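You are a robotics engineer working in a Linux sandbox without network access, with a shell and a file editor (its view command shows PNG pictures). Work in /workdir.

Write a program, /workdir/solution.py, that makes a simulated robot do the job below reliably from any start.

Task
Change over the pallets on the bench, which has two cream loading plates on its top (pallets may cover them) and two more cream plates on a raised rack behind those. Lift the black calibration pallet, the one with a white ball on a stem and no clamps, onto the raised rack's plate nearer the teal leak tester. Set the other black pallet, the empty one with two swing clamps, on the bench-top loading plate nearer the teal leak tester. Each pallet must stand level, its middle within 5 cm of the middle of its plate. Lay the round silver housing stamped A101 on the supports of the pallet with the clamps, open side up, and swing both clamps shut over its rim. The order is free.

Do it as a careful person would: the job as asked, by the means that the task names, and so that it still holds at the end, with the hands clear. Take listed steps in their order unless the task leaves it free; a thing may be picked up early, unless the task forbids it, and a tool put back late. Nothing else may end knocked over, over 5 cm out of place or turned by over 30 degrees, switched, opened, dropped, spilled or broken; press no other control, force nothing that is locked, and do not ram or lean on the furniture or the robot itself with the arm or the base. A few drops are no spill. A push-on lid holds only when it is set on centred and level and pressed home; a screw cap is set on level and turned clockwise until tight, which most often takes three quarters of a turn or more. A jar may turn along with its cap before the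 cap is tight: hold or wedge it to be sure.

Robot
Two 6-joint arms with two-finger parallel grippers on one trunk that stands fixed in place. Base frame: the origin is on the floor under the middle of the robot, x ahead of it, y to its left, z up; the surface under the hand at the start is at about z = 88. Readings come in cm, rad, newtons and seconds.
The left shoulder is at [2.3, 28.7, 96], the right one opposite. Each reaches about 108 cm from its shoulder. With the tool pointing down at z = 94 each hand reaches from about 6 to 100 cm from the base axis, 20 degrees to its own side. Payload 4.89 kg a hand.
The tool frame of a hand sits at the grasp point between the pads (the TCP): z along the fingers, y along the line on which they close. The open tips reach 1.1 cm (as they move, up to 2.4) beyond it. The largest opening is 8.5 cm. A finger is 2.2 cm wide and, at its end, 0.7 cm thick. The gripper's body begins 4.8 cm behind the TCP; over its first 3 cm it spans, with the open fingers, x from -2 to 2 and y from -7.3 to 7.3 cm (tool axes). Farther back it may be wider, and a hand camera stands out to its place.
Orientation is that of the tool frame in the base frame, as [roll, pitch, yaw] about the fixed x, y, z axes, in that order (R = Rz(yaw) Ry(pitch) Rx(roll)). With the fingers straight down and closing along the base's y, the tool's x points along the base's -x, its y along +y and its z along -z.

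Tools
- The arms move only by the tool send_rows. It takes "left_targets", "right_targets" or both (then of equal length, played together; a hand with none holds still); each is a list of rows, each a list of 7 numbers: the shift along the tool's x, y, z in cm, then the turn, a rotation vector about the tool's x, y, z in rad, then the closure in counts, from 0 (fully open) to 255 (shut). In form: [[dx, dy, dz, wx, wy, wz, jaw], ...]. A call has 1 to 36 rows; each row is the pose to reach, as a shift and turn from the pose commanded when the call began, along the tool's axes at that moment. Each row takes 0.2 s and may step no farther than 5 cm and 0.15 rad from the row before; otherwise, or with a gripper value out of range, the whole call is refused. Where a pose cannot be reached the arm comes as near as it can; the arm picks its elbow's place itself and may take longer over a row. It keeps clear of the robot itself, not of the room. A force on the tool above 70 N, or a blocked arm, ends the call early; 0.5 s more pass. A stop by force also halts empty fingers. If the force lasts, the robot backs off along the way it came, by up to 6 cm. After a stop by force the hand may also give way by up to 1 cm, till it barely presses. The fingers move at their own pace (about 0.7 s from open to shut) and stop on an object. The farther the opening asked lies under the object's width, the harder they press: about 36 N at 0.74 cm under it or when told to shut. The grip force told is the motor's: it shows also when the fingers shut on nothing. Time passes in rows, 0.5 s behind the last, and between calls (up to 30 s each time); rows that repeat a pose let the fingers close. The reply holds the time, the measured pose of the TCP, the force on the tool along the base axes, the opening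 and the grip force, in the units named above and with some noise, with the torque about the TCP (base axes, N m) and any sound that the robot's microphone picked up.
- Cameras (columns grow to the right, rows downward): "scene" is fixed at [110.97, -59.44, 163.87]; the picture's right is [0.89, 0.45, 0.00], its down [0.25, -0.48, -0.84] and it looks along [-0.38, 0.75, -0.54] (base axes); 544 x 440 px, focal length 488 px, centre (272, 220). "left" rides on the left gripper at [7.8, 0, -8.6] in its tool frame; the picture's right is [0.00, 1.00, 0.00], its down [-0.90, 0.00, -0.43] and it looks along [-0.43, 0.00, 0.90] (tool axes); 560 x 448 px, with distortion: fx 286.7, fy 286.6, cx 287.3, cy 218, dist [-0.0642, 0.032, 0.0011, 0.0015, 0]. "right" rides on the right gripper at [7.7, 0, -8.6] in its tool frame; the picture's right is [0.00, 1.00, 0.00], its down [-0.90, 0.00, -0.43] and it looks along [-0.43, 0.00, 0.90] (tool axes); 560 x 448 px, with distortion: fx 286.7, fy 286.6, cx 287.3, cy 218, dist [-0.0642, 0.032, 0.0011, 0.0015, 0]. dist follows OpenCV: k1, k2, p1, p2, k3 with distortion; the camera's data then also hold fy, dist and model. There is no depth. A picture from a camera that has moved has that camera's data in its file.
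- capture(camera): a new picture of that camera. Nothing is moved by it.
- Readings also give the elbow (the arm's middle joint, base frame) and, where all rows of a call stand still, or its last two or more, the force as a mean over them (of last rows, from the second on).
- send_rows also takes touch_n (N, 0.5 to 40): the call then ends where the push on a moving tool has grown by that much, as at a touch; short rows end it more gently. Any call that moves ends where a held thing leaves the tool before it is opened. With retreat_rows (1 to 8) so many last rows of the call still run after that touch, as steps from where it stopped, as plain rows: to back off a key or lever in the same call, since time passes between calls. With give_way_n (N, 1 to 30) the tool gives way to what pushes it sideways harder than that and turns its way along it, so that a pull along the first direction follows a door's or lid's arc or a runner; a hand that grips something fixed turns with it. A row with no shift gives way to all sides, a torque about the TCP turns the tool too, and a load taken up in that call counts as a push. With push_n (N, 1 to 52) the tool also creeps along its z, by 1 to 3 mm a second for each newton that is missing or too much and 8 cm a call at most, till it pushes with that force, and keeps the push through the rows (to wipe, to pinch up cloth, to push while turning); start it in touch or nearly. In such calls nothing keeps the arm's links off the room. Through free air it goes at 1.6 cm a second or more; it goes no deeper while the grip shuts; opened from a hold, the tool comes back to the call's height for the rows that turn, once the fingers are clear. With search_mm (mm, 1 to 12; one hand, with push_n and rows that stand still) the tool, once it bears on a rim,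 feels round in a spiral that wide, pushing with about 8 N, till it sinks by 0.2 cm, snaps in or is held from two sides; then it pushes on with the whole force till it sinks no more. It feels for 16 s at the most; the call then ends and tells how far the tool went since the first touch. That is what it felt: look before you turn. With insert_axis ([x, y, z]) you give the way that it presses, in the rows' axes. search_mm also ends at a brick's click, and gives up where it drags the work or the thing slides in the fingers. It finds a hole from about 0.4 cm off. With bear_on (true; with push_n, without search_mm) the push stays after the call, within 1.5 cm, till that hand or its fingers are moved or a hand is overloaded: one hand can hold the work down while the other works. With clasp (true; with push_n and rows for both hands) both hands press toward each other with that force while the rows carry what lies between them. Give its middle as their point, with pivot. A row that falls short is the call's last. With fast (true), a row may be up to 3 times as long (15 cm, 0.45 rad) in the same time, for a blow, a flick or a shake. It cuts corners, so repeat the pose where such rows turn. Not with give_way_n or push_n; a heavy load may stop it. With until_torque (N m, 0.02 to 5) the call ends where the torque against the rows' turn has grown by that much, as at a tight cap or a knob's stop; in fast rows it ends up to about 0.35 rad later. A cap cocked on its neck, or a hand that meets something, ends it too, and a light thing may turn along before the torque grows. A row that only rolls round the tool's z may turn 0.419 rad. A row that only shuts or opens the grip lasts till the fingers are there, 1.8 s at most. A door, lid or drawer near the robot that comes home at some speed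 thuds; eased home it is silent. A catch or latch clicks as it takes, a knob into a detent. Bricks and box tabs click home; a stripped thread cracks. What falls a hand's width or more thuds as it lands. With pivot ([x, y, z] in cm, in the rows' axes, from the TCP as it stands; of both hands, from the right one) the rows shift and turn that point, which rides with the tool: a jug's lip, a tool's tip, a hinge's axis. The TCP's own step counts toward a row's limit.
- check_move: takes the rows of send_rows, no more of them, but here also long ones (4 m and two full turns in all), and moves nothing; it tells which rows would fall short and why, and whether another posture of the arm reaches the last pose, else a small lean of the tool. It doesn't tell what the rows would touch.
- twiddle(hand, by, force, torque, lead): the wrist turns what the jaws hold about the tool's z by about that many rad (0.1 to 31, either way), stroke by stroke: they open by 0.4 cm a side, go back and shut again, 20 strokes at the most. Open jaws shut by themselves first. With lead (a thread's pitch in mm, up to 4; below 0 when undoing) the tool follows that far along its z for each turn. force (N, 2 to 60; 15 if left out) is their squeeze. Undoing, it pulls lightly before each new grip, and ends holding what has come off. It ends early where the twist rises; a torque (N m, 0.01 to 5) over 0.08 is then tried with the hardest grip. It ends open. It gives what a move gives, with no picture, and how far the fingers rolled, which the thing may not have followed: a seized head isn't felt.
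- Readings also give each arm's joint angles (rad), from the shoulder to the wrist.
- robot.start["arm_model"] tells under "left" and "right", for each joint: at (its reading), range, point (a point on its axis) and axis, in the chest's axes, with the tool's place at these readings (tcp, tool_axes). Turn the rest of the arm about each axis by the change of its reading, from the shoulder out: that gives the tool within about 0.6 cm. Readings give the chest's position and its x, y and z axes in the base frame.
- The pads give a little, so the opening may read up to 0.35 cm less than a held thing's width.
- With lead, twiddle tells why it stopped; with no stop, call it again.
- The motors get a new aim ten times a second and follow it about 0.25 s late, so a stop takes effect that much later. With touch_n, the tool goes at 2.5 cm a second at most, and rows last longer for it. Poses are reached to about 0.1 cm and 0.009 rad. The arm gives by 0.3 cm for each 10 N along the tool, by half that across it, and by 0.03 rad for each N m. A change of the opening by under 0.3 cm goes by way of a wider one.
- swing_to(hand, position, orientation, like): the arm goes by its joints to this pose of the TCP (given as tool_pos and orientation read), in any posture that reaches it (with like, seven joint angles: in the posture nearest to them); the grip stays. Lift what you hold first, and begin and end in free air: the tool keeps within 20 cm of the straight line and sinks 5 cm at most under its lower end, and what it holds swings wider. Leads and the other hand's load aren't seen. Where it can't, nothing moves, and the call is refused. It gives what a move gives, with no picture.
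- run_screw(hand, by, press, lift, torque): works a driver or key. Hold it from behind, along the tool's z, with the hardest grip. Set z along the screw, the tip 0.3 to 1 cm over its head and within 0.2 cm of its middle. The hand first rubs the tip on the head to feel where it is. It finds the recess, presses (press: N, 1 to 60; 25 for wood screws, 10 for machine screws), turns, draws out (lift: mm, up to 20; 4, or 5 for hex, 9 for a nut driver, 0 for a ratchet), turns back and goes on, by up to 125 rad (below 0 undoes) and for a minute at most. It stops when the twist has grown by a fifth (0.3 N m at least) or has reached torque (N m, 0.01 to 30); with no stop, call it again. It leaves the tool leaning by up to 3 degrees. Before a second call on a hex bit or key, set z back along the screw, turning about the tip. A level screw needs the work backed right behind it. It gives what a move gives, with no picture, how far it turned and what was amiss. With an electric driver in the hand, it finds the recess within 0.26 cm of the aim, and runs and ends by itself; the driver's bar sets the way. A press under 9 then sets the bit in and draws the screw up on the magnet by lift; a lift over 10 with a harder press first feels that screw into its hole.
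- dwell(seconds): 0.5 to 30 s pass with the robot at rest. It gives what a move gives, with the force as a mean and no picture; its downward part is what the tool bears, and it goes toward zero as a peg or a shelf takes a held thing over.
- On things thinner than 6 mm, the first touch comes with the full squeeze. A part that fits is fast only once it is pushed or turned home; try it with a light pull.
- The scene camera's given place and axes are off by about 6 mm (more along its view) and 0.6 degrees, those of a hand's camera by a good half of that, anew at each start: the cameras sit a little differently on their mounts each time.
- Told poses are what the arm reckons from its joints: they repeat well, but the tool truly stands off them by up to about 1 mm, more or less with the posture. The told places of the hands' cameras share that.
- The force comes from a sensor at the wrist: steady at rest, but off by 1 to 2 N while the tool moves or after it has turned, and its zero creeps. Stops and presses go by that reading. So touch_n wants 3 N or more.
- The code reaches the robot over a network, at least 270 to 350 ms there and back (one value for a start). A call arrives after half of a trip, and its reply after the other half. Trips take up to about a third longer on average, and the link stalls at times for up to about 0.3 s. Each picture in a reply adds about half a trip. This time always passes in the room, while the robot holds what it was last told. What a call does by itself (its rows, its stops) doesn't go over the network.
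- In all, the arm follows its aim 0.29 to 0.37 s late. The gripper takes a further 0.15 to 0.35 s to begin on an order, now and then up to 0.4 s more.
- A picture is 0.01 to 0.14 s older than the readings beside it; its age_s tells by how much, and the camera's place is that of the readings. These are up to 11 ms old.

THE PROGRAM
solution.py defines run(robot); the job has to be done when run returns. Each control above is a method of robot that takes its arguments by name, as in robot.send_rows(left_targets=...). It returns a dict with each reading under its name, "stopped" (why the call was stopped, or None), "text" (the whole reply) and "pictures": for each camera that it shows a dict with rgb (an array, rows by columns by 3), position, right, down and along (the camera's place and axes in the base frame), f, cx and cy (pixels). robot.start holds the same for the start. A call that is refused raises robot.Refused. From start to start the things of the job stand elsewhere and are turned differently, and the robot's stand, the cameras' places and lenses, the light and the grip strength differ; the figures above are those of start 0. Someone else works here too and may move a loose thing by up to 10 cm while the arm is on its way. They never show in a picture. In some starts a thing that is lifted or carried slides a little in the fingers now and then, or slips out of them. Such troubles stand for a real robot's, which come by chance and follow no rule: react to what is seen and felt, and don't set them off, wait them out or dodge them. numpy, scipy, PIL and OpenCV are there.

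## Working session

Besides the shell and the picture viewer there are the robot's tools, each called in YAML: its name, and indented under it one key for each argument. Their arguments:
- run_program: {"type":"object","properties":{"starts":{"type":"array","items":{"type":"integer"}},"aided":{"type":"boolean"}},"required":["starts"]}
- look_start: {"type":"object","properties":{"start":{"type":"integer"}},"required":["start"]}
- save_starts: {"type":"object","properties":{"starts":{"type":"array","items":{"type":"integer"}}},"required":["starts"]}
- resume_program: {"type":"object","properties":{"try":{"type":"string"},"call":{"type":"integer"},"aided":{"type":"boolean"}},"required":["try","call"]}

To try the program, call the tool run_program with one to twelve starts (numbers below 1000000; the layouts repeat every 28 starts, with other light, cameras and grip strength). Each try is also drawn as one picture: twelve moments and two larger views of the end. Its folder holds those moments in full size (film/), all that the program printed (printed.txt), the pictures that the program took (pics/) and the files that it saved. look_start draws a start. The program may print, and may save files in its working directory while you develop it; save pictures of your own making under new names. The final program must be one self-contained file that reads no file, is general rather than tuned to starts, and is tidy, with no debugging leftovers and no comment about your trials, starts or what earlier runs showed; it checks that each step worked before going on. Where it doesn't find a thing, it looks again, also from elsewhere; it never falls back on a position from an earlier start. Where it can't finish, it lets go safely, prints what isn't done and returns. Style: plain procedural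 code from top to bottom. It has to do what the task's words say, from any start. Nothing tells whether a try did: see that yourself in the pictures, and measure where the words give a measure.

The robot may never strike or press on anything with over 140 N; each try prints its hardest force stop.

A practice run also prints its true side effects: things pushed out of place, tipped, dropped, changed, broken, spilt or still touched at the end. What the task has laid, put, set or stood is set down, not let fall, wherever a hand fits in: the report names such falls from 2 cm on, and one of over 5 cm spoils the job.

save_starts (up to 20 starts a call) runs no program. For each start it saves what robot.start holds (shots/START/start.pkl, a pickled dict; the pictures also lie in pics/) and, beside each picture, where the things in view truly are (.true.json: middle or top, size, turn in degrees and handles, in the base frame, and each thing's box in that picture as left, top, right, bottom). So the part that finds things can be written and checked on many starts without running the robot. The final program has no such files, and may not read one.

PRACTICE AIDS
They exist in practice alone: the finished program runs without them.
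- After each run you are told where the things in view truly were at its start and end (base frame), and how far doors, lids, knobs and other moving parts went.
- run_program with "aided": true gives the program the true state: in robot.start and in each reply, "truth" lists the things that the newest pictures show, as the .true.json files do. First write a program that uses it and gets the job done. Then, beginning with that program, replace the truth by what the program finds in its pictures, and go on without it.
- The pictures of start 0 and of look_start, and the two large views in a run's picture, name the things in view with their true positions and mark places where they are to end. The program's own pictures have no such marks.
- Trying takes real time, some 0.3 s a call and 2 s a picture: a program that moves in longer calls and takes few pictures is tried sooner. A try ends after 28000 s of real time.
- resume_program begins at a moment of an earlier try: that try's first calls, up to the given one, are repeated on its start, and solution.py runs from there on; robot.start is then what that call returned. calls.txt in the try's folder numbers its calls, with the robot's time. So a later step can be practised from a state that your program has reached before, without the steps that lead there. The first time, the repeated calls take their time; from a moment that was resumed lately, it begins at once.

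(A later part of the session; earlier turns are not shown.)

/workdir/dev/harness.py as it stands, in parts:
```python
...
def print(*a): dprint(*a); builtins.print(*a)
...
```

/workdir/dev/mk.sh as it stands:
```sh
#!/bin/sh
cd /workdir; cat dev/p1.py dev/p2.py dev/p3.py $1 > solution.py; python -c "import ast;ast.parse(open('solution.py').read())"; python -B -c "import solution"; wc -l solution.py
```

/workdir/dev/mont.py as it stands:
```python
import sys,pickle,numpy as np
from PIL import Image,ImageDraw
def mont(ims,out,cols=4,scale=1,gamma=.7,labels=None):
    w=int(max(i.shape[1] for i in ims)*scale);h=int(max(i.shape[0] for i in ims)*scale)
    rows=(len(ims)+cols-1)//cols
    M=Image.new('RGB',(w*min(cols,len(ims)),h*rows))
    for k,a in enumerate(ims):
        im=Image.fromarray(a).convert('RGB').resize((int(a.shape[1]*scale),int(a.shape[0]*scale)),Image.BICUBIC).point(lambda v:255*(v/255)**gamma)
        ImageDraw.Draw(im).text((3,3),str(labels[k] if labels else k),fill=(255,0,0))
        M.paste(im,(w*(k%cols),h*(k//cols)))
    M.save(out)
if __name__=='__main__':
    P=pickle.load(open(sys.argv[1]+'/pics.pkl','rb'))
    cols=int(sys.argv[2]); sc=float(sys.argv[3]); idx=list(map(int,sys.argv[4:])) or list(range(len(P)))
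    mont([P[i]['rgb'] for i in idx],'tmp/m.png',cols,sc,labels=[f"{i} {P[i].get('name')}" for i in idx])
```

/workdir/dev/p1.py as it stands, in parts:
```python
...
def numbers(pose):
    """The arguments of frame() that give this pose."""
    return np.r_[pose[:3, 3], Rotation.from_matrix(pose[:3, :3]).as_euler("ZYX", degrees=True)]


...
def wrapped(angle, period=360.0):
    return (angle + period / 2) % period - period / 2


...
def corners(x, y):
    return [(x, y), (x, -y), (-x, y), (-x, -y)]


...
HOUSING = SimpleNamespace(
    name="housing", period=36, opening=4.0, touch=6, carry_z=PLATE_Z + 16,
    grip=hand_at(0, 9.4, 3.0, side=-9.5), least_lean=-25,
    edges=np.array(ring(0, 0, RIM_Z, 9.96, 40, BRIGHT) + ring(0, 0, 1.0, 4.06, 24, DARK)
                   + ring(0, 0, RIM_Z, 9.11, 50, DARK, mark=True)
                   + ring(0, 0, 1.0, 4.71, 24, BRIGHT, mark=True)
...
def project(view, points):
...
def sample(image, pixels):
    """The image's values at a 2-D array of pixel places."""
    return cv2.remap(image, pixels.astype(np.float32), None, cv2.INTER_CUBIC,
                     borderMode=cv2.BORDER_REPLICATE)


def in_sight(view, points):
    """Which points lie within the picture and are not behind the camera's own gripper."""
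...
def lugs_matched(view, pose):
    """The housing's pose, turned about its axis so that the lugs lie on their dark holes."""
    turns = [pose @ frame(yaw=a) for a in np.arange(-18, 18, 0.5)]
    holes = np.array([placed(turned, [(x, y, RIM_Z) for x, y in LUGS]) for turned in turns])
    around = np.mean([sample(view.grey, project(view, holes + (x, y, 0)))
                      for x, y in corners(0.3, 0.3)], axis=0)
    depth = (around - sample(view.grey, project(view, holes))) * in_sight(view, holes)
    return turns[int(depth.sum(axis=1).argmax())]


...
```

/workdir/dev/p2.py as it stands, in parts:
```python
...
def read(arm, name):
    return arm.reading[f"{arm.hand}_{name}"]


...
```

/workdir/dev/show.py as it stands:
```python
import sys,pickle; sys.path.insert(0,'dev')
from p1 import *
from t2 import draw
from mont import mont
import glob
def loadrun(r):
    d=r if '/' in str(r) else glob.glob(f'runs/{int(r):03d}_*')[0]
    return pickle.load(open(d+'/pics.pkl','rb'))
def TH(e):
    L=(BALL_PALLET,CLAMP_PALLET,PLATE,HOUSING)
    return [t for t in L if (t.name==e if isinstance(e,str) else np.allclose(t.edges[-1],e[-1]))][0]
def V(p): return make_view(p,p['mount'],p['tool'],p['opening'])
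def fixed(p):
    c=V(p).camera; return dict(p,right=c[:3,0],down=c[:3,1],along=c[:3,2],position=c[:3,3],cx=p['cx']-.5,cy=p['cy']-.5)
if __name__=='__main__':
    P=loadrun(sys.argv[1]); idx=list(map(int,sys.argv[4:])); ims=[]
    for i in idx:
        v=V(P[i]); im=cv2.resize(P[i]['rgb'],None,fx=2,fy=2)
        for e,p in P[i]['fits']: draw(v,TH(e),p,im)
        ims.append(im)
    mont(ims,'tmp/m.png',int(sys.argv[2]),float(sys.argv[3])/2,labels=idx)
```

```bash
cd /workdir; sed -n '/scan housi/,$p' runs/011_start3/log.txt | cut -c1-175 | head -48; for n in 1 2 3; do echo; grep -A1 -E "w[01]\.[0-9]+ g[1-9]" runs/011_start$n/log.txt | head -15 | cut -c1-130; done; grep -h "clamp [-0-9N]" runs/011_*/log.txt | tr -d '\n'
```

```text
   pic33 scan housi [ 35.38 -32.51  88.05   9.86   0.16   0.04] s0.98 err [ 0.09 -0.01  0.05] true [35.3, -32.5, 89.7] -62.0 0
   t197.1 [ 32.5  -25.47 113.73 -68.39 -20.11  -0.03] F[0.2, -0.7, -0.8] T[0.06, 0.0, -0.02] w8.52 g0.0 
   pic34 fit housi [ 35.26 -32.5   88.07   9.87   0.17  -0.05] s0.97 err [-0.03 -0.    0.07] true [35.3, -32.5, 89.7] -62.0 0
   t204.5 [ 33.39 -21.32 108.99   9.6    0.    -9.2 ] F[-0.7, -1.1, -1.6] T[0.1, -0.13, -0.1] w4.04 g0.1 
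   t206.5 [ 33.37 -21.23 102.86  10.12   0.23  -9.77] F[-0.9, -0.4, -1.5] T[0.0, -0.16, -0.09] w4.04 g0.2 
   pic35 fit housi [ 35.3  -32.5   88.06   9.9    0.13  -0.12] s0.94 err [0.01 0.01 0.06] true [35.3, -32.5, 89.7] -62.0 0
   t211.5 [ 33.63 -22.57  95.02   9.6    0.17  -9.83] F[0.1, 0.0, 0.0] T[0.01, 0.0, -0.01] w4.04 g0.1 
   pic36 fit housi [ 35.28 -32.5   88.02   9.88   0.12   0.01] s0.87 err [-0.01 -0.    0.02] true [35.3, -32.5, 89.7] -62.0 0
   t215.5 [ 33.64 -23.23  90.98  10.     0.    -9.49] F[0.0, 0.3, 0.6] T[-0.02, 0.01, 0.0] w4.04 g0.1 
   pic37 fit housi [ 35.27 -32.47  87.99  14.83   0.28   0.34] s0.84 err [-0.02  0.03 -0.01] true [35.3, -32.5, 89.7] -62.0 0
   t218.6 [ 32.88 -23.46  91.11  14.99   0.23  -9.2 ] F[0.6, -0.3, -0.8] T[0.02, 0.08, -0.03] w4.04 g0.0 
   pic38 fit housi [ 35.27 -32.48  87.97   9.95   0.41   0.4 ] s0.87 err [-0.02  0.01 -0.03] true [35.3, -32.5, 89.7] -62.0 0
   t221.8 [ 33.67 -23.25  91.01   9.89   0.4   -8.63] F[-0.7, 0.0, 0.2] T[0.0, -0.11, 0.04] w4.04 g0.2 
   pic39 fit housi [ 35.29 -32.49  87.97  14.68   0.25   0.29] s0.83 err [ 0.    0.   -0.03] true [35.3, -32.5, 89.7] -62.0 0
   t224.9 [ 32.97 -23.37  91.02  14.42   0.52  -9.83] F[0.6, -0.2, 0.0] T[0.02, 0.09, -0.02] w4.04 g0.0 
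   pic40 fit housi [ 35.29 -32.47  87.95   9.97   0.43   0.17] s0.87 err [ 0.01  0.03 -0.05] true [35.3, -32.5, 89.7] -62.0 0
   t228.1 [ 33.68 -23.22  91.01  10.4    0.29  -9.2 ] F[-0.6, 0.3, 0.3] T[-0.05, -0.1, 0.02] w4.04 g0.0 
   pic41 fit housi [ 35.32 -32.47  87.97  14.72   0.14   0.31] s0.84 err [ 0.02  0.03 -0.03] true [35.3, -32.5, 89.7] -62.0 0
   t231.2 [ 32.94 -23.39  91.02  14.3    0.29  -9.2 ] F[0.1, -0.1, -0.3] T[0.02, 0.02, 0.0] w4.04 g0.1 
   pic42 fit housi [ 35.28 -32.47  87.98   9.97   0.42   0.33] s0.89 err [-0.01  0.03 -0.02] true [35.3, -32.5, 89.7] -62.0 0
   t234.4 [ 33.61 -23.25  91.03  10.4    0.29  -9.2 ] F[-0.9, 0.3, -0.3] T[-0.06, -0.13, 0.05] w4.04 g0.1 
Trying again: the fingers did not get round the housing.
   t236.0 [ 33.61 -23.25  91.03  10.4    0.29  -9.2 ] F[-0.6, 0.3, -0.1] T[-0.08, -0.1, 0.03] w4.04 g0.1 
   t242.0 [ 33.4  -21.37 102.83  10.4    0.29  -9.2 ] F[0.5, -0.1, -0.4] T[0.03, 0.08, -0.03] w4.04 g0.0 
   pic43 fit housi [ 35.31 -32.53  88.04   9.91   0.09  -0.13] s0.94 err [ 0.01 -0.03  0.04] true [35.3, -32.5, 89.7] -62.0 0
   t244.3 [ 33.35 -21.28 102.89   9.89   0.34  -9.2 ] F[0.0, -0.5, -0.6] T[0.07, 0.03, -0.01] w4.04 g0.1 
   pic44 fit housi [ 35.31 -32.5   88.04   9.92   0.03  -0.12] s0.94 err [ 0.01 -0.    0.04] true [35.3, -32.5, 89.7] -62.0 0
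   t249.3 [ 33.58 -22.58  94.96   9.49  -0.11  -9.89] F[0.3, 0.4, 0.7] T[-0.05, 0.02, 0.0] w4.04 g0.0 
   pic45 fit housi [ 35.3  -32.5   88.02   9.91   0.1    0.02] s0.86 err [-0.   -0.    0.02] true [35.3, -32.5, 89.7] -62.0 0
   t253.2 [ 33.7  -23.28  91.04  10.     0.11  -9.43] F[-0.2, -0.1, -0.1] T[0.02, -0.02, -0.01] w4.04 g0.0 
   pic46 fit housi [ 35.28 -32.47  87.94  14.69   0.24   0.31] s0.86 err [-0.01  0.03 -0.06] true [35.3, -32.5, 89.7] -62.0 0
   t256.2 [ 32.92 -23.35  90.97  14.59   0.17  -9.37] F[0.5, -0.3, -0.3] T[0.05, 0.06, -0.03] w4.04 g0.1 
   pic47 fit housi [ 35.27 -32.47  87.96   9.97   0.37   0.38] s0.90 err [-0.02  0.03 -0.04] true [35.3, -32.5, 89.7] -62.0 0
   t259.3 [ 33.67 -23.24  91.04  10.12   0.29  -9.03] F[-0.9, 0.3, -0.4] T[-0.06, -0.14, 0.04] w4.04 g0.1 
   pic48 fit housi [ 35.28 -32.47  87.97  14.55   0.31   0.38] s0.84 err [-0.01  0.02 -0.03] true [35.3, -32.5, 89.7] -62.0 0
   t262.5 [ 32.92 -23.38  91.05  14.59   0.4   -9.03] F[0.8, -0.2, 0.0] T[0.04, 0.12, -0.03] w4.04 g0.1 
   pic49 fit housi [ 35.28 -32.48  87.96  10.51   0.39   0.29] s0.85 err [-0.    0.02 -0.04] true [35.3, -32.5, 89.7] -62.0 0
   t265.5 [ 33.56 -23.3   90.97  10.58   0.29  -9.03] F[-0.6, 0.0, 0.2] T[0.01, -0.08, 0.02] w4.04 g0.0 
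   pic50 fit housi [ 35.31 -32.48  87.94  10.05   0.36   0.3 ] s0.87 err [ 0.02  0.01 -0.06] true [35.3, -32.5, 89.7] -62.0 0
   t269.0 [ 33.56 -23.29  90.96  10.69   0.4   -8.91] F[-0.9, 0.5, 0.3] T[0.0, -0.04, 0.08] w1.04 g28.5 
   pic51 fit housi [ 35.35 -32.62  87.93   9.99   0.25   0.21] s0.87 err [ 0.06 -0.03 -0.07] true [35.3, -32.6, 89.7] -62.0 0
   t272.9 [ 33.61 -23.22  92.96  10.58   0.17  -8.91] F[0.3, -0.1, -6.0] T[0.52, 0.13, -0.01] w1.08 g28.8 
   pic52 fit housi [ 35.24 -32.54  89.78   9.53   0.08   1.28] s0.90 err [-0.05  0.02 -0.02] true [35.3, -32.6, 91.5] -63.0 1
   t282.3 [ 33.63 -23.14 108.23  10.98   0.29 -10.4 ] F[-0.2, 0.3, -5.5] T[0.48, 0.07, -0.01] w1.08 g28.7 
   pic53 fit housi [ 35.34 -32.48 105.26  10.15   0.05   0.16] s0.87 err [-0.06  0.02 -0.04] true [35.4, -32.5, 107.0] -62.0 0
   t309.6 [ 57.23  27.19 108.18  61.28  -0.06 -10.4 ] F[0.1, -0.5, -5.7] T[0.32, 0.46, 0.0] w1.08 g28.7 
   pic54 fit housi [ 65.49  22.57 105.21  60.33  -0.18   0.29] s0.90 err [-0.1   0.06 -0.09] true [65.6, 22.5, 107.0] -12.0 1
   t315.2 [ 57.35  27.14 101.05  61.28   0.17 -10.81] F[0.0, 0.5, -5.4] T[0.18, 0.46, -0.01] w1.08 g28.6 

   t66.8 [ 65.28  22.59  97.39 -19.92 -35.12   0.09] F[-2.3, -0.7, -0.4] T[0.05, -0.14, 0.03] w0.97 g31.0 
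   pic12 fit calib [65.57 22.48 89.37  0.12  0.2  -0.11] s0.99 err [ 0.06 -0.01  0.18] true [62.9, 22.5, 95.3] -90.0 0
   t69.6 [ 65.37  22.57  99.42 -19.92 -34.78   0.02] F[0.2, 0.0, -20.7] T[0.02, -0.4, -0.02] w0.97 g30.5 
   pic13 fit calib [65.61 22.44 91.42  0.11  0.52 -0.07] s0.96 err [ 0.03 -0.06  0.15] true [63.0, 22.5, 97.4] -90.0 0
   t76.6 [ 65.34  22.64 111.67 -20.03 -35.29   0.32] F[-0.3, 0.2, -21.0] T[-0.03, -0.5, -0.01] w0.97 g30.6 
   pic14 fit calib [ 65.67  22.51 103.66   0.16  -0.    -0.07] s0.91 err [0.04 0.01 0.16] true [63.0, 22.5, 109.6] -90.0 0
   t92.8 [ 97.45  22.56 111.68 -19.97 -34.89   0.21] F[1.0, 0.0, -20.8] T[0.02, -0.36, 0.0] w0.97 g30.9 
   pic15 fit calib [ 97.74  22.41 103.64  -0.66   0.16  -0.02] s0.94 err [ 0.13 -0.06  0.15] true [95.0, 22.5, 109.6] -91.0 0
   t95.2 [ 97.48  22.57 110.43 -19.11 -35.18   0.44] F[-0.2, -0.2, -20.4] T[0.05, -0.43, 0.02] w0.97 g30.5 
   pic16 fit calib [ 97.8   22.45 102.38   0.21  -0.14   0.13] s0.91 err [ 0.06 -0.08  0.18] true [95.1, 22.5, 108.3] -90.0 0
   t100.0 [ 97.49  22.59 109.26 -18.88 -34.95   0.09] F[1.1, -1.7, -15.8] T[-0.06, -0.19, 0.06] w0.97 g30.8 stopped in row 15 (lef
   t103.9 [ 97.53  22.59 109.24 -19.   -35.18   0.32] F[-0.2, 0.1, -0.1] T[-0.01, -0.03, -0.01] w4.05 g0.0 
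--
   t214.1 [ 40.72 -20.61  91.06 -12.47   0.23  -9.32] F[0.3, 0.7, 0.1] T[0.2, -0.07, 0.03] w1.0 g30.6 
   pic37 fit housi [ 38.69 -29.83  88.02 -11.99   0.57   0.63] s0.86 err [0.01 0.04 0.02] true [38.7, -29.9, 89.7] -157.0 0

   t66.4 [ 65.43  27.68  97.41 -19.69 -35.18  -0.09] F[-2.1, 0.3, 0.4] T[-0.08, -0.15, 0.03] w1.03 g29.0 
   pic12 fit calib [65.73 27.57 89.38  0.46  0.14 -0.13] s0.97 err [0.22 0.06 0.18] true [62.9, 27.5, 95.3] -90.0 0
   t69.1 [ 65.53  27.71  99.35 -19.8  -35.12  -0.09] F[-0.5, -0.9, -21.1] T[0.06, -0.39, 0.01] w0.97 g28.9 
   pic13 fit calib [65.85 27.58 91.3  -1.35  0.43 -0.13] s0.97 err [0.27 0.06 0.12] true [63.0, 27.6, 97.3] -92.0 0
   t76.1 [ 65.4   27.63 111.83 -18.14 -35.29   0.32] F[-0.3, -0.4, -21.1] T[0.06, -0.48, 0.02] w0.97 g28.5 
   pic14 fit calib [ 65.76  27.55 103.77   0.39   0.11   0.09] s0.96 err [0.24 0.03 0.18] true [62.9, 27.5, 109.7] -90.0 0
   t91.5 [ 97.62  27.9  111.66 -18.14 -35.29   0.32] F[-0.6, 0.1, -20.5] T[0.0, -0.49, 0.03] w0.97 g28.8 
   pic15 fit calib [ 98.04  27.77 103.64   0.32   0.06   0.05] s0.96 err [0.21 0.15 0.14] true [95.2, 27.6, 109.6] -90.0 0
   t94.7 [ 97.55  27.75 110.56 -17.62 -35.41   0.32] F[0.1, 0.9, -20.9] T[-0.09, -0.43, -0.07] w0.97 g28.6 
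   pic16 fit calib [ 97.83  27.69 102.5    0.77  -0.07   0.02] s0.94 err [0.19 0.16 0.1 ] true [95.0, 27.5, 108.5] -90.0 0
   t96.8 [ 97.62  27.75 110.47 -17.62 -35.41   0.32] F[0.1, 0.1, -20.8] T[-0.01, -0.43, 0.01] w0.97 g29.1 
   pic17 fit calib [ 98.    27.67 102.4    0.79  -0.08  -0.01] s0.94 err [0.26 0.14 0.2 ] true [95.1, 27.5, 108.3] -90.0 0
   t101.6 [ 97.61  27.73 109.25 -17.91 -35.41   0.02] F[1.5, -2.7, -16.0] T[-0.08, -0.1, -0.03] w0.97 g29.1 stopped in row 16 (lef
   t105.5 [ 97.63  27.77 109.21 -17.8  -35.41  -0.09] F[-0.4, -0.3, 0.4] T[0.05, -0.01, 0.04] w4.05 g0.0 
--

   t66.8 [ 65.37  22.58  97.35 -19.4  -35.29  -0.02] F[-2.7, -0.5, 0.2] T[0.1, -0.35, 0.04] w0.96 g28.8 
   pic12 fit calib [65.6  22.48 89.35  0.24  0.12 -0.15] s0.97 err [ 0.09 -0.02  0.15] true [62.9, 22.5, 95.3] -90.0 0
   t69.5 [ 65.5   22.55  99.33 -19.29 -34.72  -0.26] F[-0.8, 0.3, -20.4] T[-0.07, -0.4, -0.05] w0.96 g29.1 
   pic13 fit calib [65.71 22.45 91.3   0.13  0.82 -0.23] s0.95 err [ 0.17 -0.03  0.14] true [63.0, 22.5, 97.3] -90.0 1
   t72.8 [ 65.44  22.65 102.62 -19.23 -34.49  -0.38] F[-0.4, -0.3, -20.4] T[0.03, -0.33, 0.03] w0.96 g28.7 stopped in row 6 (left 
   pic14 fit calib [65.92 22.39 94.18 -3.68  0.05 -0.58] s0.94 err [ 0.1  -0.08  0.09] true [63.2, 22.7, 100.2] -94.0 0
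   t79.3 [ 65.1   22.54 112.15 -16.13 -34.49   0.38] F[-0.2, -0.1, -21.0] T[0.02, -0.45, -0.01] w0.96 g28.6 
   pic15 fit calib [ 65.61  22.44 103.69  -0.12  -0.05   0.11] s0.94 err [0.07 0.03 0.19] true [62.9, 22.4, 109.6] -90.0 0
   t95.8 [ 97.26  22.73 112.32 -15.79 -34.72   0.66] F[0.4, 0.2, -20.5] T[-0.01, -0.36, -0.01] w0.96 g29.2 
   pic16 fit calib [ 97.83  22.67 103.81   0.29  -0.49   0.2 ] s0.94 err [0.14 0.04 0.09] true [95.0, 22.6, 109.8] -90.0 1
   t98.2 [ 97.33  22.6  110.9  -15.62 -34.21   0.32] F[0.0, 0.3, -20.2] T[-0.01, -0.37, 0.0] w0.96 g28.7 
   pic17 fit calib [ 97.83  22.5  102.44   0.28   0.06   0.01] s0.90 err [ 0.1  -0.02  0.15] true [95.1, 22.5, 108.4] -90.0 0
   t103.7 [ 97.34  22.64 109.64 -15.5  -34.21  -0.02] F[1.8, -0.7, -17.6] T[-0.13, -0.39, 0.0] w0.96 g28.8 stopped in row 16 (left
   t106.6 [ 97.26  22.57 109.56 -15.5  -34.21  -0.02] F[0.0, 0.0, 0.1] T[-0.01, 0.0, -0.01] w4.04 g0.0 
--
   pic31 clamp 95 [95.0, 95.0]   pic31 clamp 93 [95.0, 95.0]   pic44 clamp 96 [95.0, 95.0]   pic44 clamp 94 [95.0, 95.0]   pic45 clamp 1 [0.0, -0.0]   pic45 clamp -3 [0.0, -0.0]   pic32 clamp 95 [95.0, 95.0]   pic32 clamp 91 [95.0, 95.0]   pic44 clamp 95 [95.0, 95.0]   pic44 clamp 91 [95.0, 95.0]   pic45 clamp 3 [0.0, -0.0]   pic45 clamp -4 [0.0, -0.0]   pic32 clamp 97 [95.0, 95.0]   pic32 clamp 92 [95.0, 95.0]   pic57 clamp 96 [95.0, 95.0]   pic57 clamp 92 [95.0, 95.0]   pic58 clamp 2 [0.0, -0.0]   pic58 clamp -2 [0.0, -0.0]
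```

```bash
cd /workdir; grep "t72.8" runs/011_start3/log.txt; python dev/show.py runs/011_start3 2 1.6 37 38
```

```text
   t72.8 [ 65.44  22.65 102.62 -19.23 -34.49  -0.38] F[-0.4, -0.3, -20.4] T[0.03, -0.33, 0.03] w0.96 g28.7 stopped in row 6 (left hand): the force on the tool changed by as much as w
```

View /workdir/tmp/m.png

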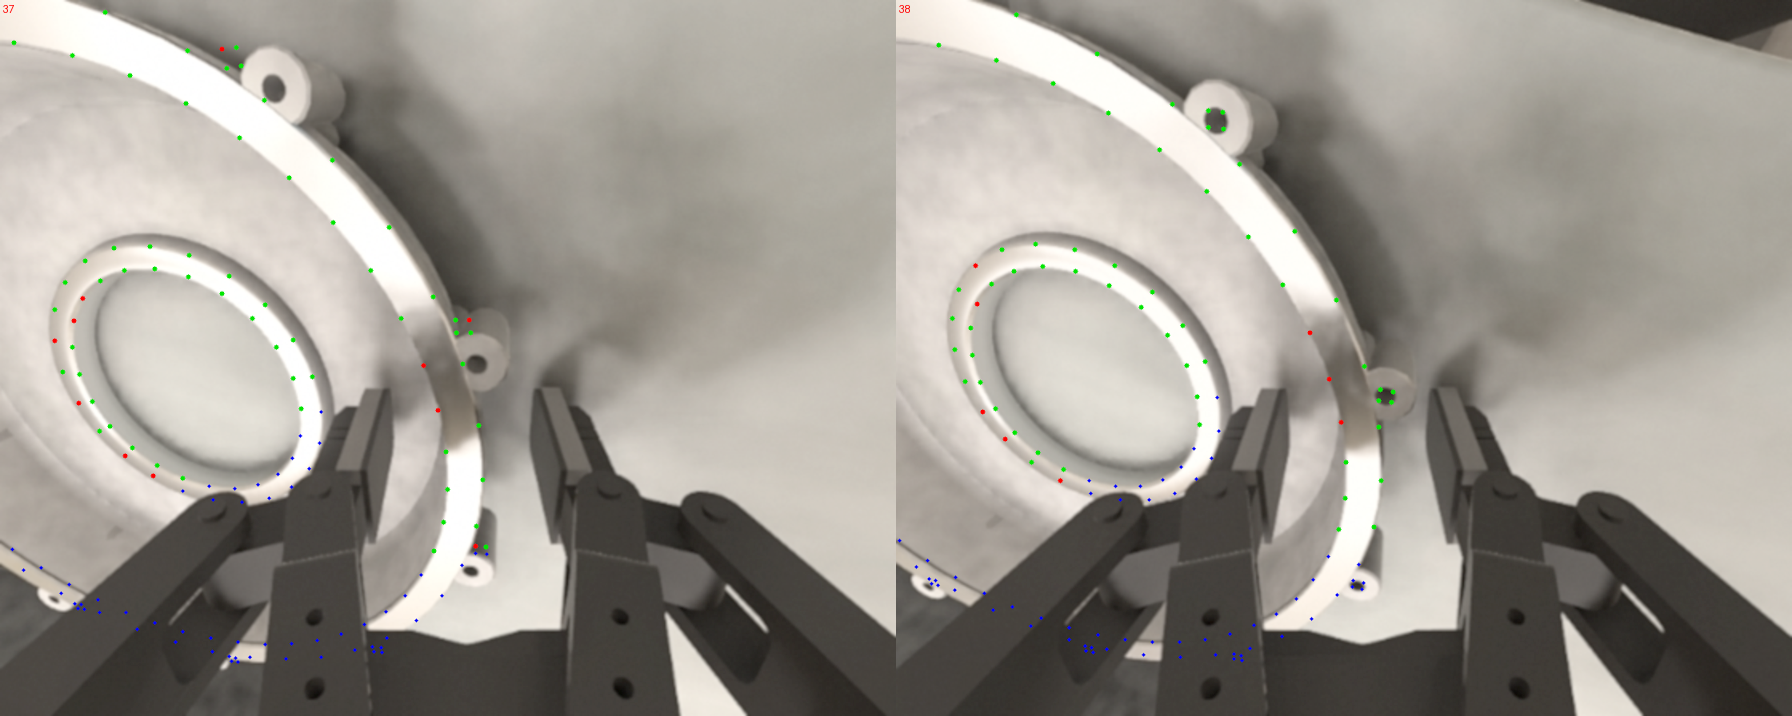

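```bash
cd /workdir; python - <<'E'
s=open('dev/p1.py').read()
a='''    around = np.mean([sample(view.grey, project(view, holes + (x, y, 0)))
                      for x, y in corners(0.3, 0.3)], axis=0)
    depth = (around - sample(view.grey, project(view, holes))) * in_sight(view, holes)
'''
b='''    around = np.min([sample(view.grey, project(view, holes + (x, y, 0)))
                     for x, y in corners(0.27, 0.27)], axis=0)
    depth = (around - sample(view.grey, project(view, holes))).clip(0) * in_sight(view, holes)
'''
assert a in s
open('dev/p1.py','w').write(s.replace(a,b))
E
cat > dev/t7.py <<'E'
import sys; sys.path.insert(0,'dev')
from show import *
for r in sys.argv[1:]:
    P=loadrun(r); out=[]
    for i,p in enumerate(P):
        for e,pose in p['fits']:
            if TH(e) is HOUSING:
                t=[t for t in p['truth'] if t['name']=='cast housing'][0]
                out.append(wrapped(numbers(lugs_matched(V(p),pose))[3]-t['yaw'],36))
    print(r,np.round(out,0))
E
python dev/t7.py runs/006_start0 runs/011_*; dev/mk.sh dev/harness.py
```

```text
runs/006_start0 [1. 2. 2. 1. 0. 1. 0. 0. 0. 0. 1. 0.]
runs/011_start1 [ 1.  1.  1.  1.  1.  1.  0.  0.  1. -0. -0.  0.]
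runs/011_start2 [ 1.  1.  1.  1.  1.  1.  0.  1.  1. -0.  0.]
runs/011_start3 [-0. -0. -0. -0. -1. -0. -0.  0. -0. -0. -0. -0. -0.  1. -1.  0.  0.  1.  0.  1. -0.  0.  1.  0.]
776 solution.py
```

run_program:
  starts: [4,5,6,7,13,15]
  aided: true

```text
start 4: the program ran to its end; ended at 318 s after 110 calls; force stops 0; side effects: none; picture: runs/012_start4/film.png
truly, at the start (base frame, cm): calibration pallet middle [62.9, 22.5, 95.3], turned -90.0 degrees; left buffer slot top [97.8, 22.5, 101.0], turned -90.0 degrees; fixture pallet middle [62.8, -2.5, 94.7], turned -90.0 degrees; left loading station top [65.5, 22.5, 89.2], turned -90.0 degrees; cast housing middle [38.7, -31.7, 89.7], turned 93.0 degrees; seat of pallet twenty-two top [65.5, -2.5, 96.7], turned -90.0 degrees; left swing clamp of pallet twenty-two middle [74.7, 5.2, 101.6], turned to 95.0 degrees (shut 0.0, open 95.0); right swing clamp of pallet twenty-two middle [56.3, -10.2, 101.6], turned to 95.0 degrees (shut 0.0, open 95.0)
truly, at the end (base frame, cm): calibration pallet middle [95.1, 22.5, 107.1], turned -90.0 degrees; left buffer slot top [97.8, 22.5, 101.0], turned -90.0 degrees; fixture pallet middle [62.9, 22.5, 94.7], turned -90.0 degrees; cast housing middle [65.6, 22.5, 98.4], turned 168.0 degrees; seat of pallet twenty-two top [65.5, 22.5, 96.7], turned -90.0 degrees; left swing clamp of pallet twenty-two middle [74.2, 30.2, 101.6], turned to 0.0 degrees (shut 0.0, open 95.0); right swing clamp of pallet twenty-two middle [56.9, 14.8, 101.6], turned to -0.0 degrees (shut 0.0, open 95.0); lid latch middle [60.0, 43.8, 101.2], turned to 0.0 degrees (shut 0.0, open 95.0); tester reset button middle [52.2, 48.0, 94.4], slid to -0.0 (shut 0.0,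 open 0.3); leak tester lid middle [70.9, 57.0, 98.9], turned to -0.0 degrees (shut 0.0, open 100.0)
truly, parts that move: left swing clamp of pallet twenty-two turns from 0 (shut) to 95 (open) degrees: 95 at the start, -0 to 95 on the way, 0 at the end; right swing clamp of pallet twenty-two turns from 0 (shut) to 95 (open) degrees: 95 at the start, -0 to 95 on the way, -0 at the end; lid latch turns from 0 (shut) to 95 (open) degrees: 0 at the start, 0 to 0 on the way, 0 at the end; leak tester lid turns from 0 (shut) to 100 (open) degrees: -0 at the start, -0 to -0 on the way, -0 at the end; tester reset button slides from 0 (shut) to 3 (open) mm: -0 at the start, -0 to -0 on the way, -0 at the end; probe carriage slides from 0 (shut) to 90 (open) mm: 0 at the start, 0 to 0 on the way, 0 at the end; probe plunger slides from 0 (shut) to 60 (open) mm: -0 at the start, -0 to -0 on the way, -0 at the end; leak test button slides from 0 (shut) to 3 (open) mm: -0 at the start, -0 to -0 on the way, -0 at the end
Done: both pallets are in place and the housing is clamped.

start 5: the program ran to its end; ended at 330 s after 111 calls; force stops 0; side effects: none; picture: runs/012_start5/film.png
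truly, at the start (base frame, cm): calibration pallet middle [62.9, 22.5, 95.3], turned -90.0 degrees; left buffer slot top [97.8, 22.5, 101.0], turned -90.0 degrees; fixture pallet middle [62.8, -2.5, 94.7], turned -90.0 degrees; left loading station top [65.5, 22.5, 89.2], turned -90.0 degrees; cast housing middle [36.3, -33.3, 89.7], turned -65.0 degrees; seat of pallet twenty-two top [65.5, -2.5, 96.7], turned -90.0 degrees; left swing clamp of pallet twenty-two middle [74.7, 5.2, 101.6], turned to 95.0 degrees (shut 0.0, open 95.0); right swing clamp of pallet twenty-two middle [56.3, -10.2, 101.6], turned to 95.0 degrees (shut 0.0, open 95.0)
truly, at the end (base frame, cm): calibration pallet middle [95.1, 22.5, 107.1], turned -90.0 degrees; left buffer slot top [97.8, 22.5, 101.0], turned -90.0 degrees; fixture pallet middle [62.9, 22.5, 94.7], turned -90.0 degrees; cast housing middle [65.5, 22.5, 98.4], turned -12.0 degrees; seat of pallet twenty-two top [65.5, 22.5, 96.7], turned -90.0 degrees; left swing clamp of pallet twenty-two middle [74.1, 30.2, 101.6], turned to 0.0 degrees (shut 0.0, open 95.0); right swing clamp of pallet twenty-two middle [56.9, 14.7, 101.6], turned to -0.0 degrees (shut 0.0, open 95.0); lid latch middle [60.0, 43.8, 101.2], turned to 0.0 degrees (shut 0.0, open 95.0); tester reset button middle [52.2, 48.0, 94.4], slid to -0.0 (shut 0.0, open 0.3); leak tester lid middle [70.9, 57.0, 98.9], turned to -0.0 degrees (shut 0.0, open 100.0)
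truly, parts that move: left swing clamp of pallet twenty-two turns from 0 (shut) to 95 (open) degrees: 95 at the start, -0 to 95 on the way, 0 at the end; right swing clamp of pallet twenty-two turns from 0 (shut) to 95 (open) degrees: 95 at the start, -0 to 95 on the way, -0 at the end; lid latch turns from 0 (shut) to 95 (open) degrees: 0 at the start, 0 to 0 on the way, 0 at the end; leak tester lid turns from 0 (shut) to 100 (open) degrees: -0 at the start, -0 to -0 on the way, -0 at the end; tester reset button slides from 0 (shut) to 3 (open) mm: -0 at the start, -0 to -0 on the way, -0 at the end; probe carriage slides from 0 (shut) to 90 (open) mm: 0 at the start, 0 to 0 on the way, 0 at the end; probe plunger slides from 0 (shut) to 60 (open) mm: -0 at the start, -0 to -0 on the way, -0 at the end
Done: both pallets are in place and the housing is clamped.

start 6: the program ran to its end; ended at 317 s after 110 calls; force stops 0; side effects: none; picture: runs/012_start6/film.png
truly, at the start (base frame, cm): calibration pallet middle [62.8, 27.5, 95.3], turned -90.0 degrees; left buffer slot top [97.8, 27.5, 101.0], turned -90.0 degrees; fixture pallet middle [62.8, 2.5, 94.7], turned -90.0 degrees; left loading station top [65.5, 27.5, 89.2], turned -90.0 degrees; cast housing middle [29.8, 8.8, 89.7], turned -179.0 degrees; seat of pallet twenty-two top [65.5, 2.5, 96.7], turned -90.0 degrees; left swing clamp of pallet twenty-two middle [74.7, 10.2, 101.6], turned to 95.0 degrees (shut 0.0, open 95.0); right swing clamp of pallet twenty-two middle [56.3, -5.2, 101.6], turned to 95.0 degrees (shut 0.0, open 95.0)
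truly, at the end (base frame, cm): calibration pallet middle [95.1, 27.5, 107.1], turned -90.0 degrees; left buffer slot top [97.8, 27.5, 101.0], turned -90.0 degrees; fixture pallet middle [62.8, 27.5, 94.7], turned -90.0 degrees; cast housing middle [65.5, 27.4, 98.4], turned -120.0 degrees; seat of pallet twenty-two top [65.5, 27.5, 96.7], turned -90.0 degrees; left swing clamp of pallet twenty-two middle [74.1, 35.2, 101.6], turned to 0.0 degrees (shut 0.0, open 95.0); right swing clamp of pallet twenty-two middle [56.9, 19.7, 101.6], turned to -0.0 degrees (shut 0.0, open 95.0); leak tester lid middle [70.9, 62.0, 98.9], turned to -0.0 degrees (shut 0.0, open 100.0)
truly, parts that move: left swing clamp of pallet twenty-two turns from 0 (shut) to 95 (open) degrees: 95 at the start, -0 to 95 on the way, 0 at the end; right swing clamp of pallet twenty-two turns from 0 (shut) to 95 (open) degrees: 95 at the start, -0 to 95 on the way, -0 at the end; lid latch turns from 0 (shut) to 95 (open) degrees: 0 at the start, 0 to 0 on the way, 0 at the end; leak tester lid turns from 0 (shut) to 100 (open) degrees: -0 at the start, -0 to -0 on the way, -0 at the end; tester reset button slides from 0 (shut) to 3 (open) mm: -0 at the start, -0 to -0 on the way, -0 at the end; leak test button slides from 0 (shut) to 3 (open) mm: -0 at the start, -0 to -0 on the way, -0 at the end; probe carriage slides from 0 (shut) to 90 (open) mm: 0 at the start, 0 to 0 on the way, 0 at the end; probe plunger slides from 0 (shut) to 60 (open) mm: -0 at the start, -0 to -0 on the way, -0 at the end
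Done: both pallets are in place and the housing is clamped.

start 7: the program ran to its end; ended at 422 s after 151 calls; force stops 0; side effects: none; picture: runs/012_start7/film.png
truly, at the start (base frame, cm): calibration pallet middle [62.8, 27.5, 95.3], turned -90.0 degrees; left buffer slot top [97.8, 27.5, 101.0], turned -90.0 degrees; fixture pallet middle [62.8, 2.5, 94.7], turned -90.0 degrees; left loading station top [65.5, 27.5, 89.2], turned -90.0 degrees; cast housing middle [32.2, -2.1, 89.7], turned -77.0 degrees; seat of pallet twenty-two top [65.5, 2.5, 96.7], turned -90.0 degrees; left swing clamp of pallet twenty-two middle [74.7, 10.2, 101.6], turned to 95.0 degrees (shut 0.0, open 95.0); right swing clamp of pallet twenty-two middle [56.3, -5.2, 101.6], turned to 95.0 degrees (shut 0.0, open 95.0); lid latch middle [60.0, 48.8, 101.2], turned to 0.0 degrees (shut 0.0, open 95.0)
truly, at the end (base frame, cm): calibration pallet middle [95.2, 27.5, 107.1], turned -90.0 degrees; left buffer slot top [97.8, 27.5, 101.0], turned -90.0 degrees; fixture pallet middle [62.9, 27.5, 94.7], turned -90.0 degrees; cast housing middle [65.6, 27.5, 98.4], turned -11.0 degrees; seat of pallet twenty-two top [65.5, 27.5, 96.7], turned -90.0 degrees; left swing clamp of pallet twenty-two middle [74.1, 35.3, 101.6], turned to 0.0 degrees (shut 0.0, open 95.0); right swing clamp of pallet twenty-two middle [56.9, 19.7, 101.6], turned to -0.0 degrees (shut 0.0, open 95.0); leak tester lid middle [70.9, 62.0, 98.9], turned to -0.0 degrees (shut 0.0, open 100.0)
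truly, parts that move: left swing clamp of pallet twenty-two turns from 0 (shut) to 95 (open) degrees: 95 at the start, -0 to 95 on the way, 0 at the end; right swing clamp of pallet twenty-two turns from 0 (shut) to 95 (open) degrees: 95 at the start, -0 to 95 on the way, -0 at the end; lid latch turns from 0 (shut) to 95 (open) degrees: 0 at the start, 0 to 0 on the way, 0 at the end; leak tester lid turns from 0 (shut) to 100 (open) degrees: -0 at the start, -0 to -0 on the way, -0 at the end; tester reset button slides from 0 (shut) to 3 (open) mm: -0 at the start, -0 to -0 on the way, -0 at the end; leak test button slides from 0 (shut) to 3 (open) mm: -0 at the start, -0 to -0 on the way, -0 at the end; probe carriage slides from 0 (shut) to 90 (open) mm: 0 at the start, 0 to 0 on the way, 0 at the end; probe plunger slides from 0 (shut) to 60 (open) mm: -0 at the start, -0 to -0 on the way, -0 at the end
Trying again: nothing bears the calibration pallet at its goal.
Trying again: the clamp pallet is not seen in the hand as it was gripped.
Done: both pallets are in place and the housing is clamped.

start 13: the program ran to its end; ended at 324 s after 110 calls; force stops 0; side effects: none; picture: runs/012_start13/film.png
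truly, at the start (base frame, cm): calibration pallet middle [67.8, 22.5, 95.3], turned -90.0 degrees; left buffer slot top [102.8, 22.5, 101.0], turned -90.0 degrees; fixture pallet middle [67.8, -2.5, 94.7], turned -90.0 degrees; left loading station top [70.5, 22.5, 89.2], turned -90.0 degrees; cast housing middle [43.8, -35.0, 89.7], turned 47.0 degrees; seat of pallet twenty-two top [70.5, -2.5, 96.7], turned -90.0 degrees; left swing clamp of pallet twenty-two middle [79.7, 5.2, 101.6], turned to 95.0 degrees (shut 0.0, open 95.0); right swing clamp of pallet twenty-two middle [61.3, -10.2, 101.6], turned to 95.0 degrees (shut 0.0, open 95.0); lid latch middle [65.0, 43.8, 101.2], turned to 0.0 degrees (shut 0.0, open 95.0); probe plunger middle [78.0, -35.0, 104.2], slid to -0.0 (shut 0.0, open 6.0); probe carriage middle [84.1, -34.8, 114.7], slid to 0.0 (shut 0.0, open 9.0)
truly, at the end (base frame, cm): calibration pallet middle [100.1, 22.5, 107.1], turned -90.0 degrees; left buffer slot top [102.8, 22.5, 101.0], turned -90.0 degrees; fixture pallet middle [67.8, 22.5, 94.7], turned -90.0 degrees; cast housing middle [70.5, 22.5, 98.4], turned 96.0 degrees; seat of pallet twenty-two top [70.5, 22.5, 96.7], turned -90.0 degrees; left swing clamp of pallet twenty-two middle [79.1, 30.2, 101.6], turned to 0.0 degrees (shut 0.0, open 95.0); right swing clamp of pallet twenty-two middle [61.9, 14.7, 101.6], turned to -0.0 degrees (shut 0.0, open 95.0); tester reset button middle [57.2, 48.0, 94.4], slid to -0.0 (shut 0.0, open 0.3); leak tester lid middle [75.9, 57.0, 98.9], turned to -0.0 degrees (shut 0.0, open 100.0); leak test button middle [57.2, 53.0, 94.4], slid to -0.0 (shut 0.0, open 0.3)
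truly, parts that move: left swing clamp of pallet twenty-two turns from 0 (shut) to 95 (open) degrees: 95 at the start, -0 to 95 on the way, 0 at the end; right swing clamp of pallet twenty-two turns from 0 (shut) to 95 (open) degrees: 95 at the start, -0 to 95 on the way, -0 at the end; lid latch turns from 0 (shut) to 95 (open) degrees: 0 at the start, 0 to 0 on the way, 0 at the end; probe plunger slides from 0 (shut) to 60 (open) mm: -0 at the start, -0 to -0 on the way, -0 at the end; probe carriage slides from 0 (shut) to 90 (open) mm: 0 at the start, 0 to 0 on the way, 0 at the end; leak tester lid turns from 0 (shut) to 100 (open) degrees: -0 at the start, -0 to -0 on the way, -0 at the end; tester reset button slides from 0 (shut) to 3 (open) mm: -0 at the start, -0 to -0 on the way, -0 at the end; leak test button slides from 0 (shut) to 3 (open) mm: -0 at the start, -0 to -0 on the way, -0 at the end
Done: both pallets are in place and the housing is clamped.

start 15: the program ran to its end; ended at 478 s after 205 calls; force stops 0; side effects: none; picture: runs/012_start15/film.png
truly, at the start (base frame, cm): calibration pallet middle [67.9, 22.5, 95.3], turned -90.0 degrees; left buffer slot top [102.8, 22.5, 101.0], turned -90.0 degrees; fixture pallet middle [67.8, -2.5, 94.7], turned -90.0 degrees; left loading station top [70.5, 22.5, 89.2], turned -90.0 degrees; cast housing middle [41.4, -33.2, 89.7], turned 40.0 degrees; seat of pallet twenty-two top [70.5, -2.5, 96.7], turned -90.0 degrees; left swing clamp of pallet twenty-two middle [79.7, 5.2, 101.6], turned to 95.0 degrees (shut 0.0, open 95.0); right swing clamp of pallet twenty-two middle [61.3, -10.2, 101.6], turned to 95.0 degrees (shut 0.0, open 95.0); probe plunger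 middle [78.0, -35.0, 104.2], slid to -0.0 (shut 0.0, open 6.0); probe carriage middle [84.1, -34.8, 114.7], slid to 0.0 (shut 0.0, open 9.0)
truly, at the end (base frame, cm): calibration pallet middle [100.1, 22.5, 107.1], turned -90.0 degrees; left buffer slot top [102.8, 22.5, 101.0], turned -90.0 degrees; fixture pallet middle [57.4, -2.2, 94.7], turned -94.0 degrees; left loading station top [70.5, 22.5, 89.2], turned -90.0 degrees; cast housing middle [41.4, -33.2, 89.7], turned 40.0 degrees; seat of pallet twenty-two top [59.8, -2.4, 97.0], turned -94.0 degrees; left swing clamp of pallet twenty-two middle [69.1, 4.7, 102.6], turned to 95.0 degrees (shut 0.0, open 95.0); right swing clamp of pallet twenty-two middle [49.8, -9.4, 101.1], turned to 95.0 degrees (shut 0.0, open 95.0); probe plunger middle [78.0, -35.0, 104.2], slid to -0.0 (shut 0.0, open 6.0); probe carriage middle [84.1, -34.8, 114.7], slid to 0.0 (shut 0.0, open 9.0)
truly, parts that move: left swing clamp of pallet twenty-two turns from 0 (shut) to 95 (open) degrees: 95 at the start, 95 to 95 on the way, 95 at the end; right swing clamp of pallet twenty-two turns from 0 (shut) to 95 (open) degrees: 95 at the start, 95 to 95 on the way, 95 at the end; probe plunger slides from 0 (shut) to 60 (open) mm: -0 at the start, -0 to -0 on the way, -0 at the end; probe carriage slides from 0 (shut) to 90 (open) mm: 0 at the start, 0 to 0 on the way, 0 at the end; lid latch turns from 0 (shut) to 95 (open) degrees: 0 at the start, 0 to 0 on the way, 0 at the end; leak tester lid turns from 0 (shut) to 100 (open) degrees: -0 at the start, -0 to -0 on the way, -0 at the end; tester reset button slides from 0 (shut) to 3 (open) mm: -0 at the start, -0 to -0 on the way, -0 at the end; leak test button slides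 from 0 (shut) to 3 (open) mm: -0 at the start, -0 to -0 on the way, -0 at the end
Trying again: the clamp pallet is not seen in the hand as it was gripped.
Trying again: the clamp pallet is not seen in the hand as it was gripped.
Trying again: the clamp pallet is not seen in the hand as it was gripped.
Trying again: the clamp pallet is not seen in the hand as it was gripped.
Trying again: the clamp pallet is not seen in the hand as it was gripped.
Trying again: the clamp pallet is not between the fingers.
Trying again: the clamp pallet is not seen in the hand as it was gripped.
Trying again: the clamp pallet is not seen in the hand as it was gripped.
Trying again: the clamp pallet is not seen in the hand as it was gripped.
Stopped: the clamp pallet does not come to rest in its place. Not done: clamp pallet onto the loading plate; housing onto the clamp pallet; clamps shut.
```

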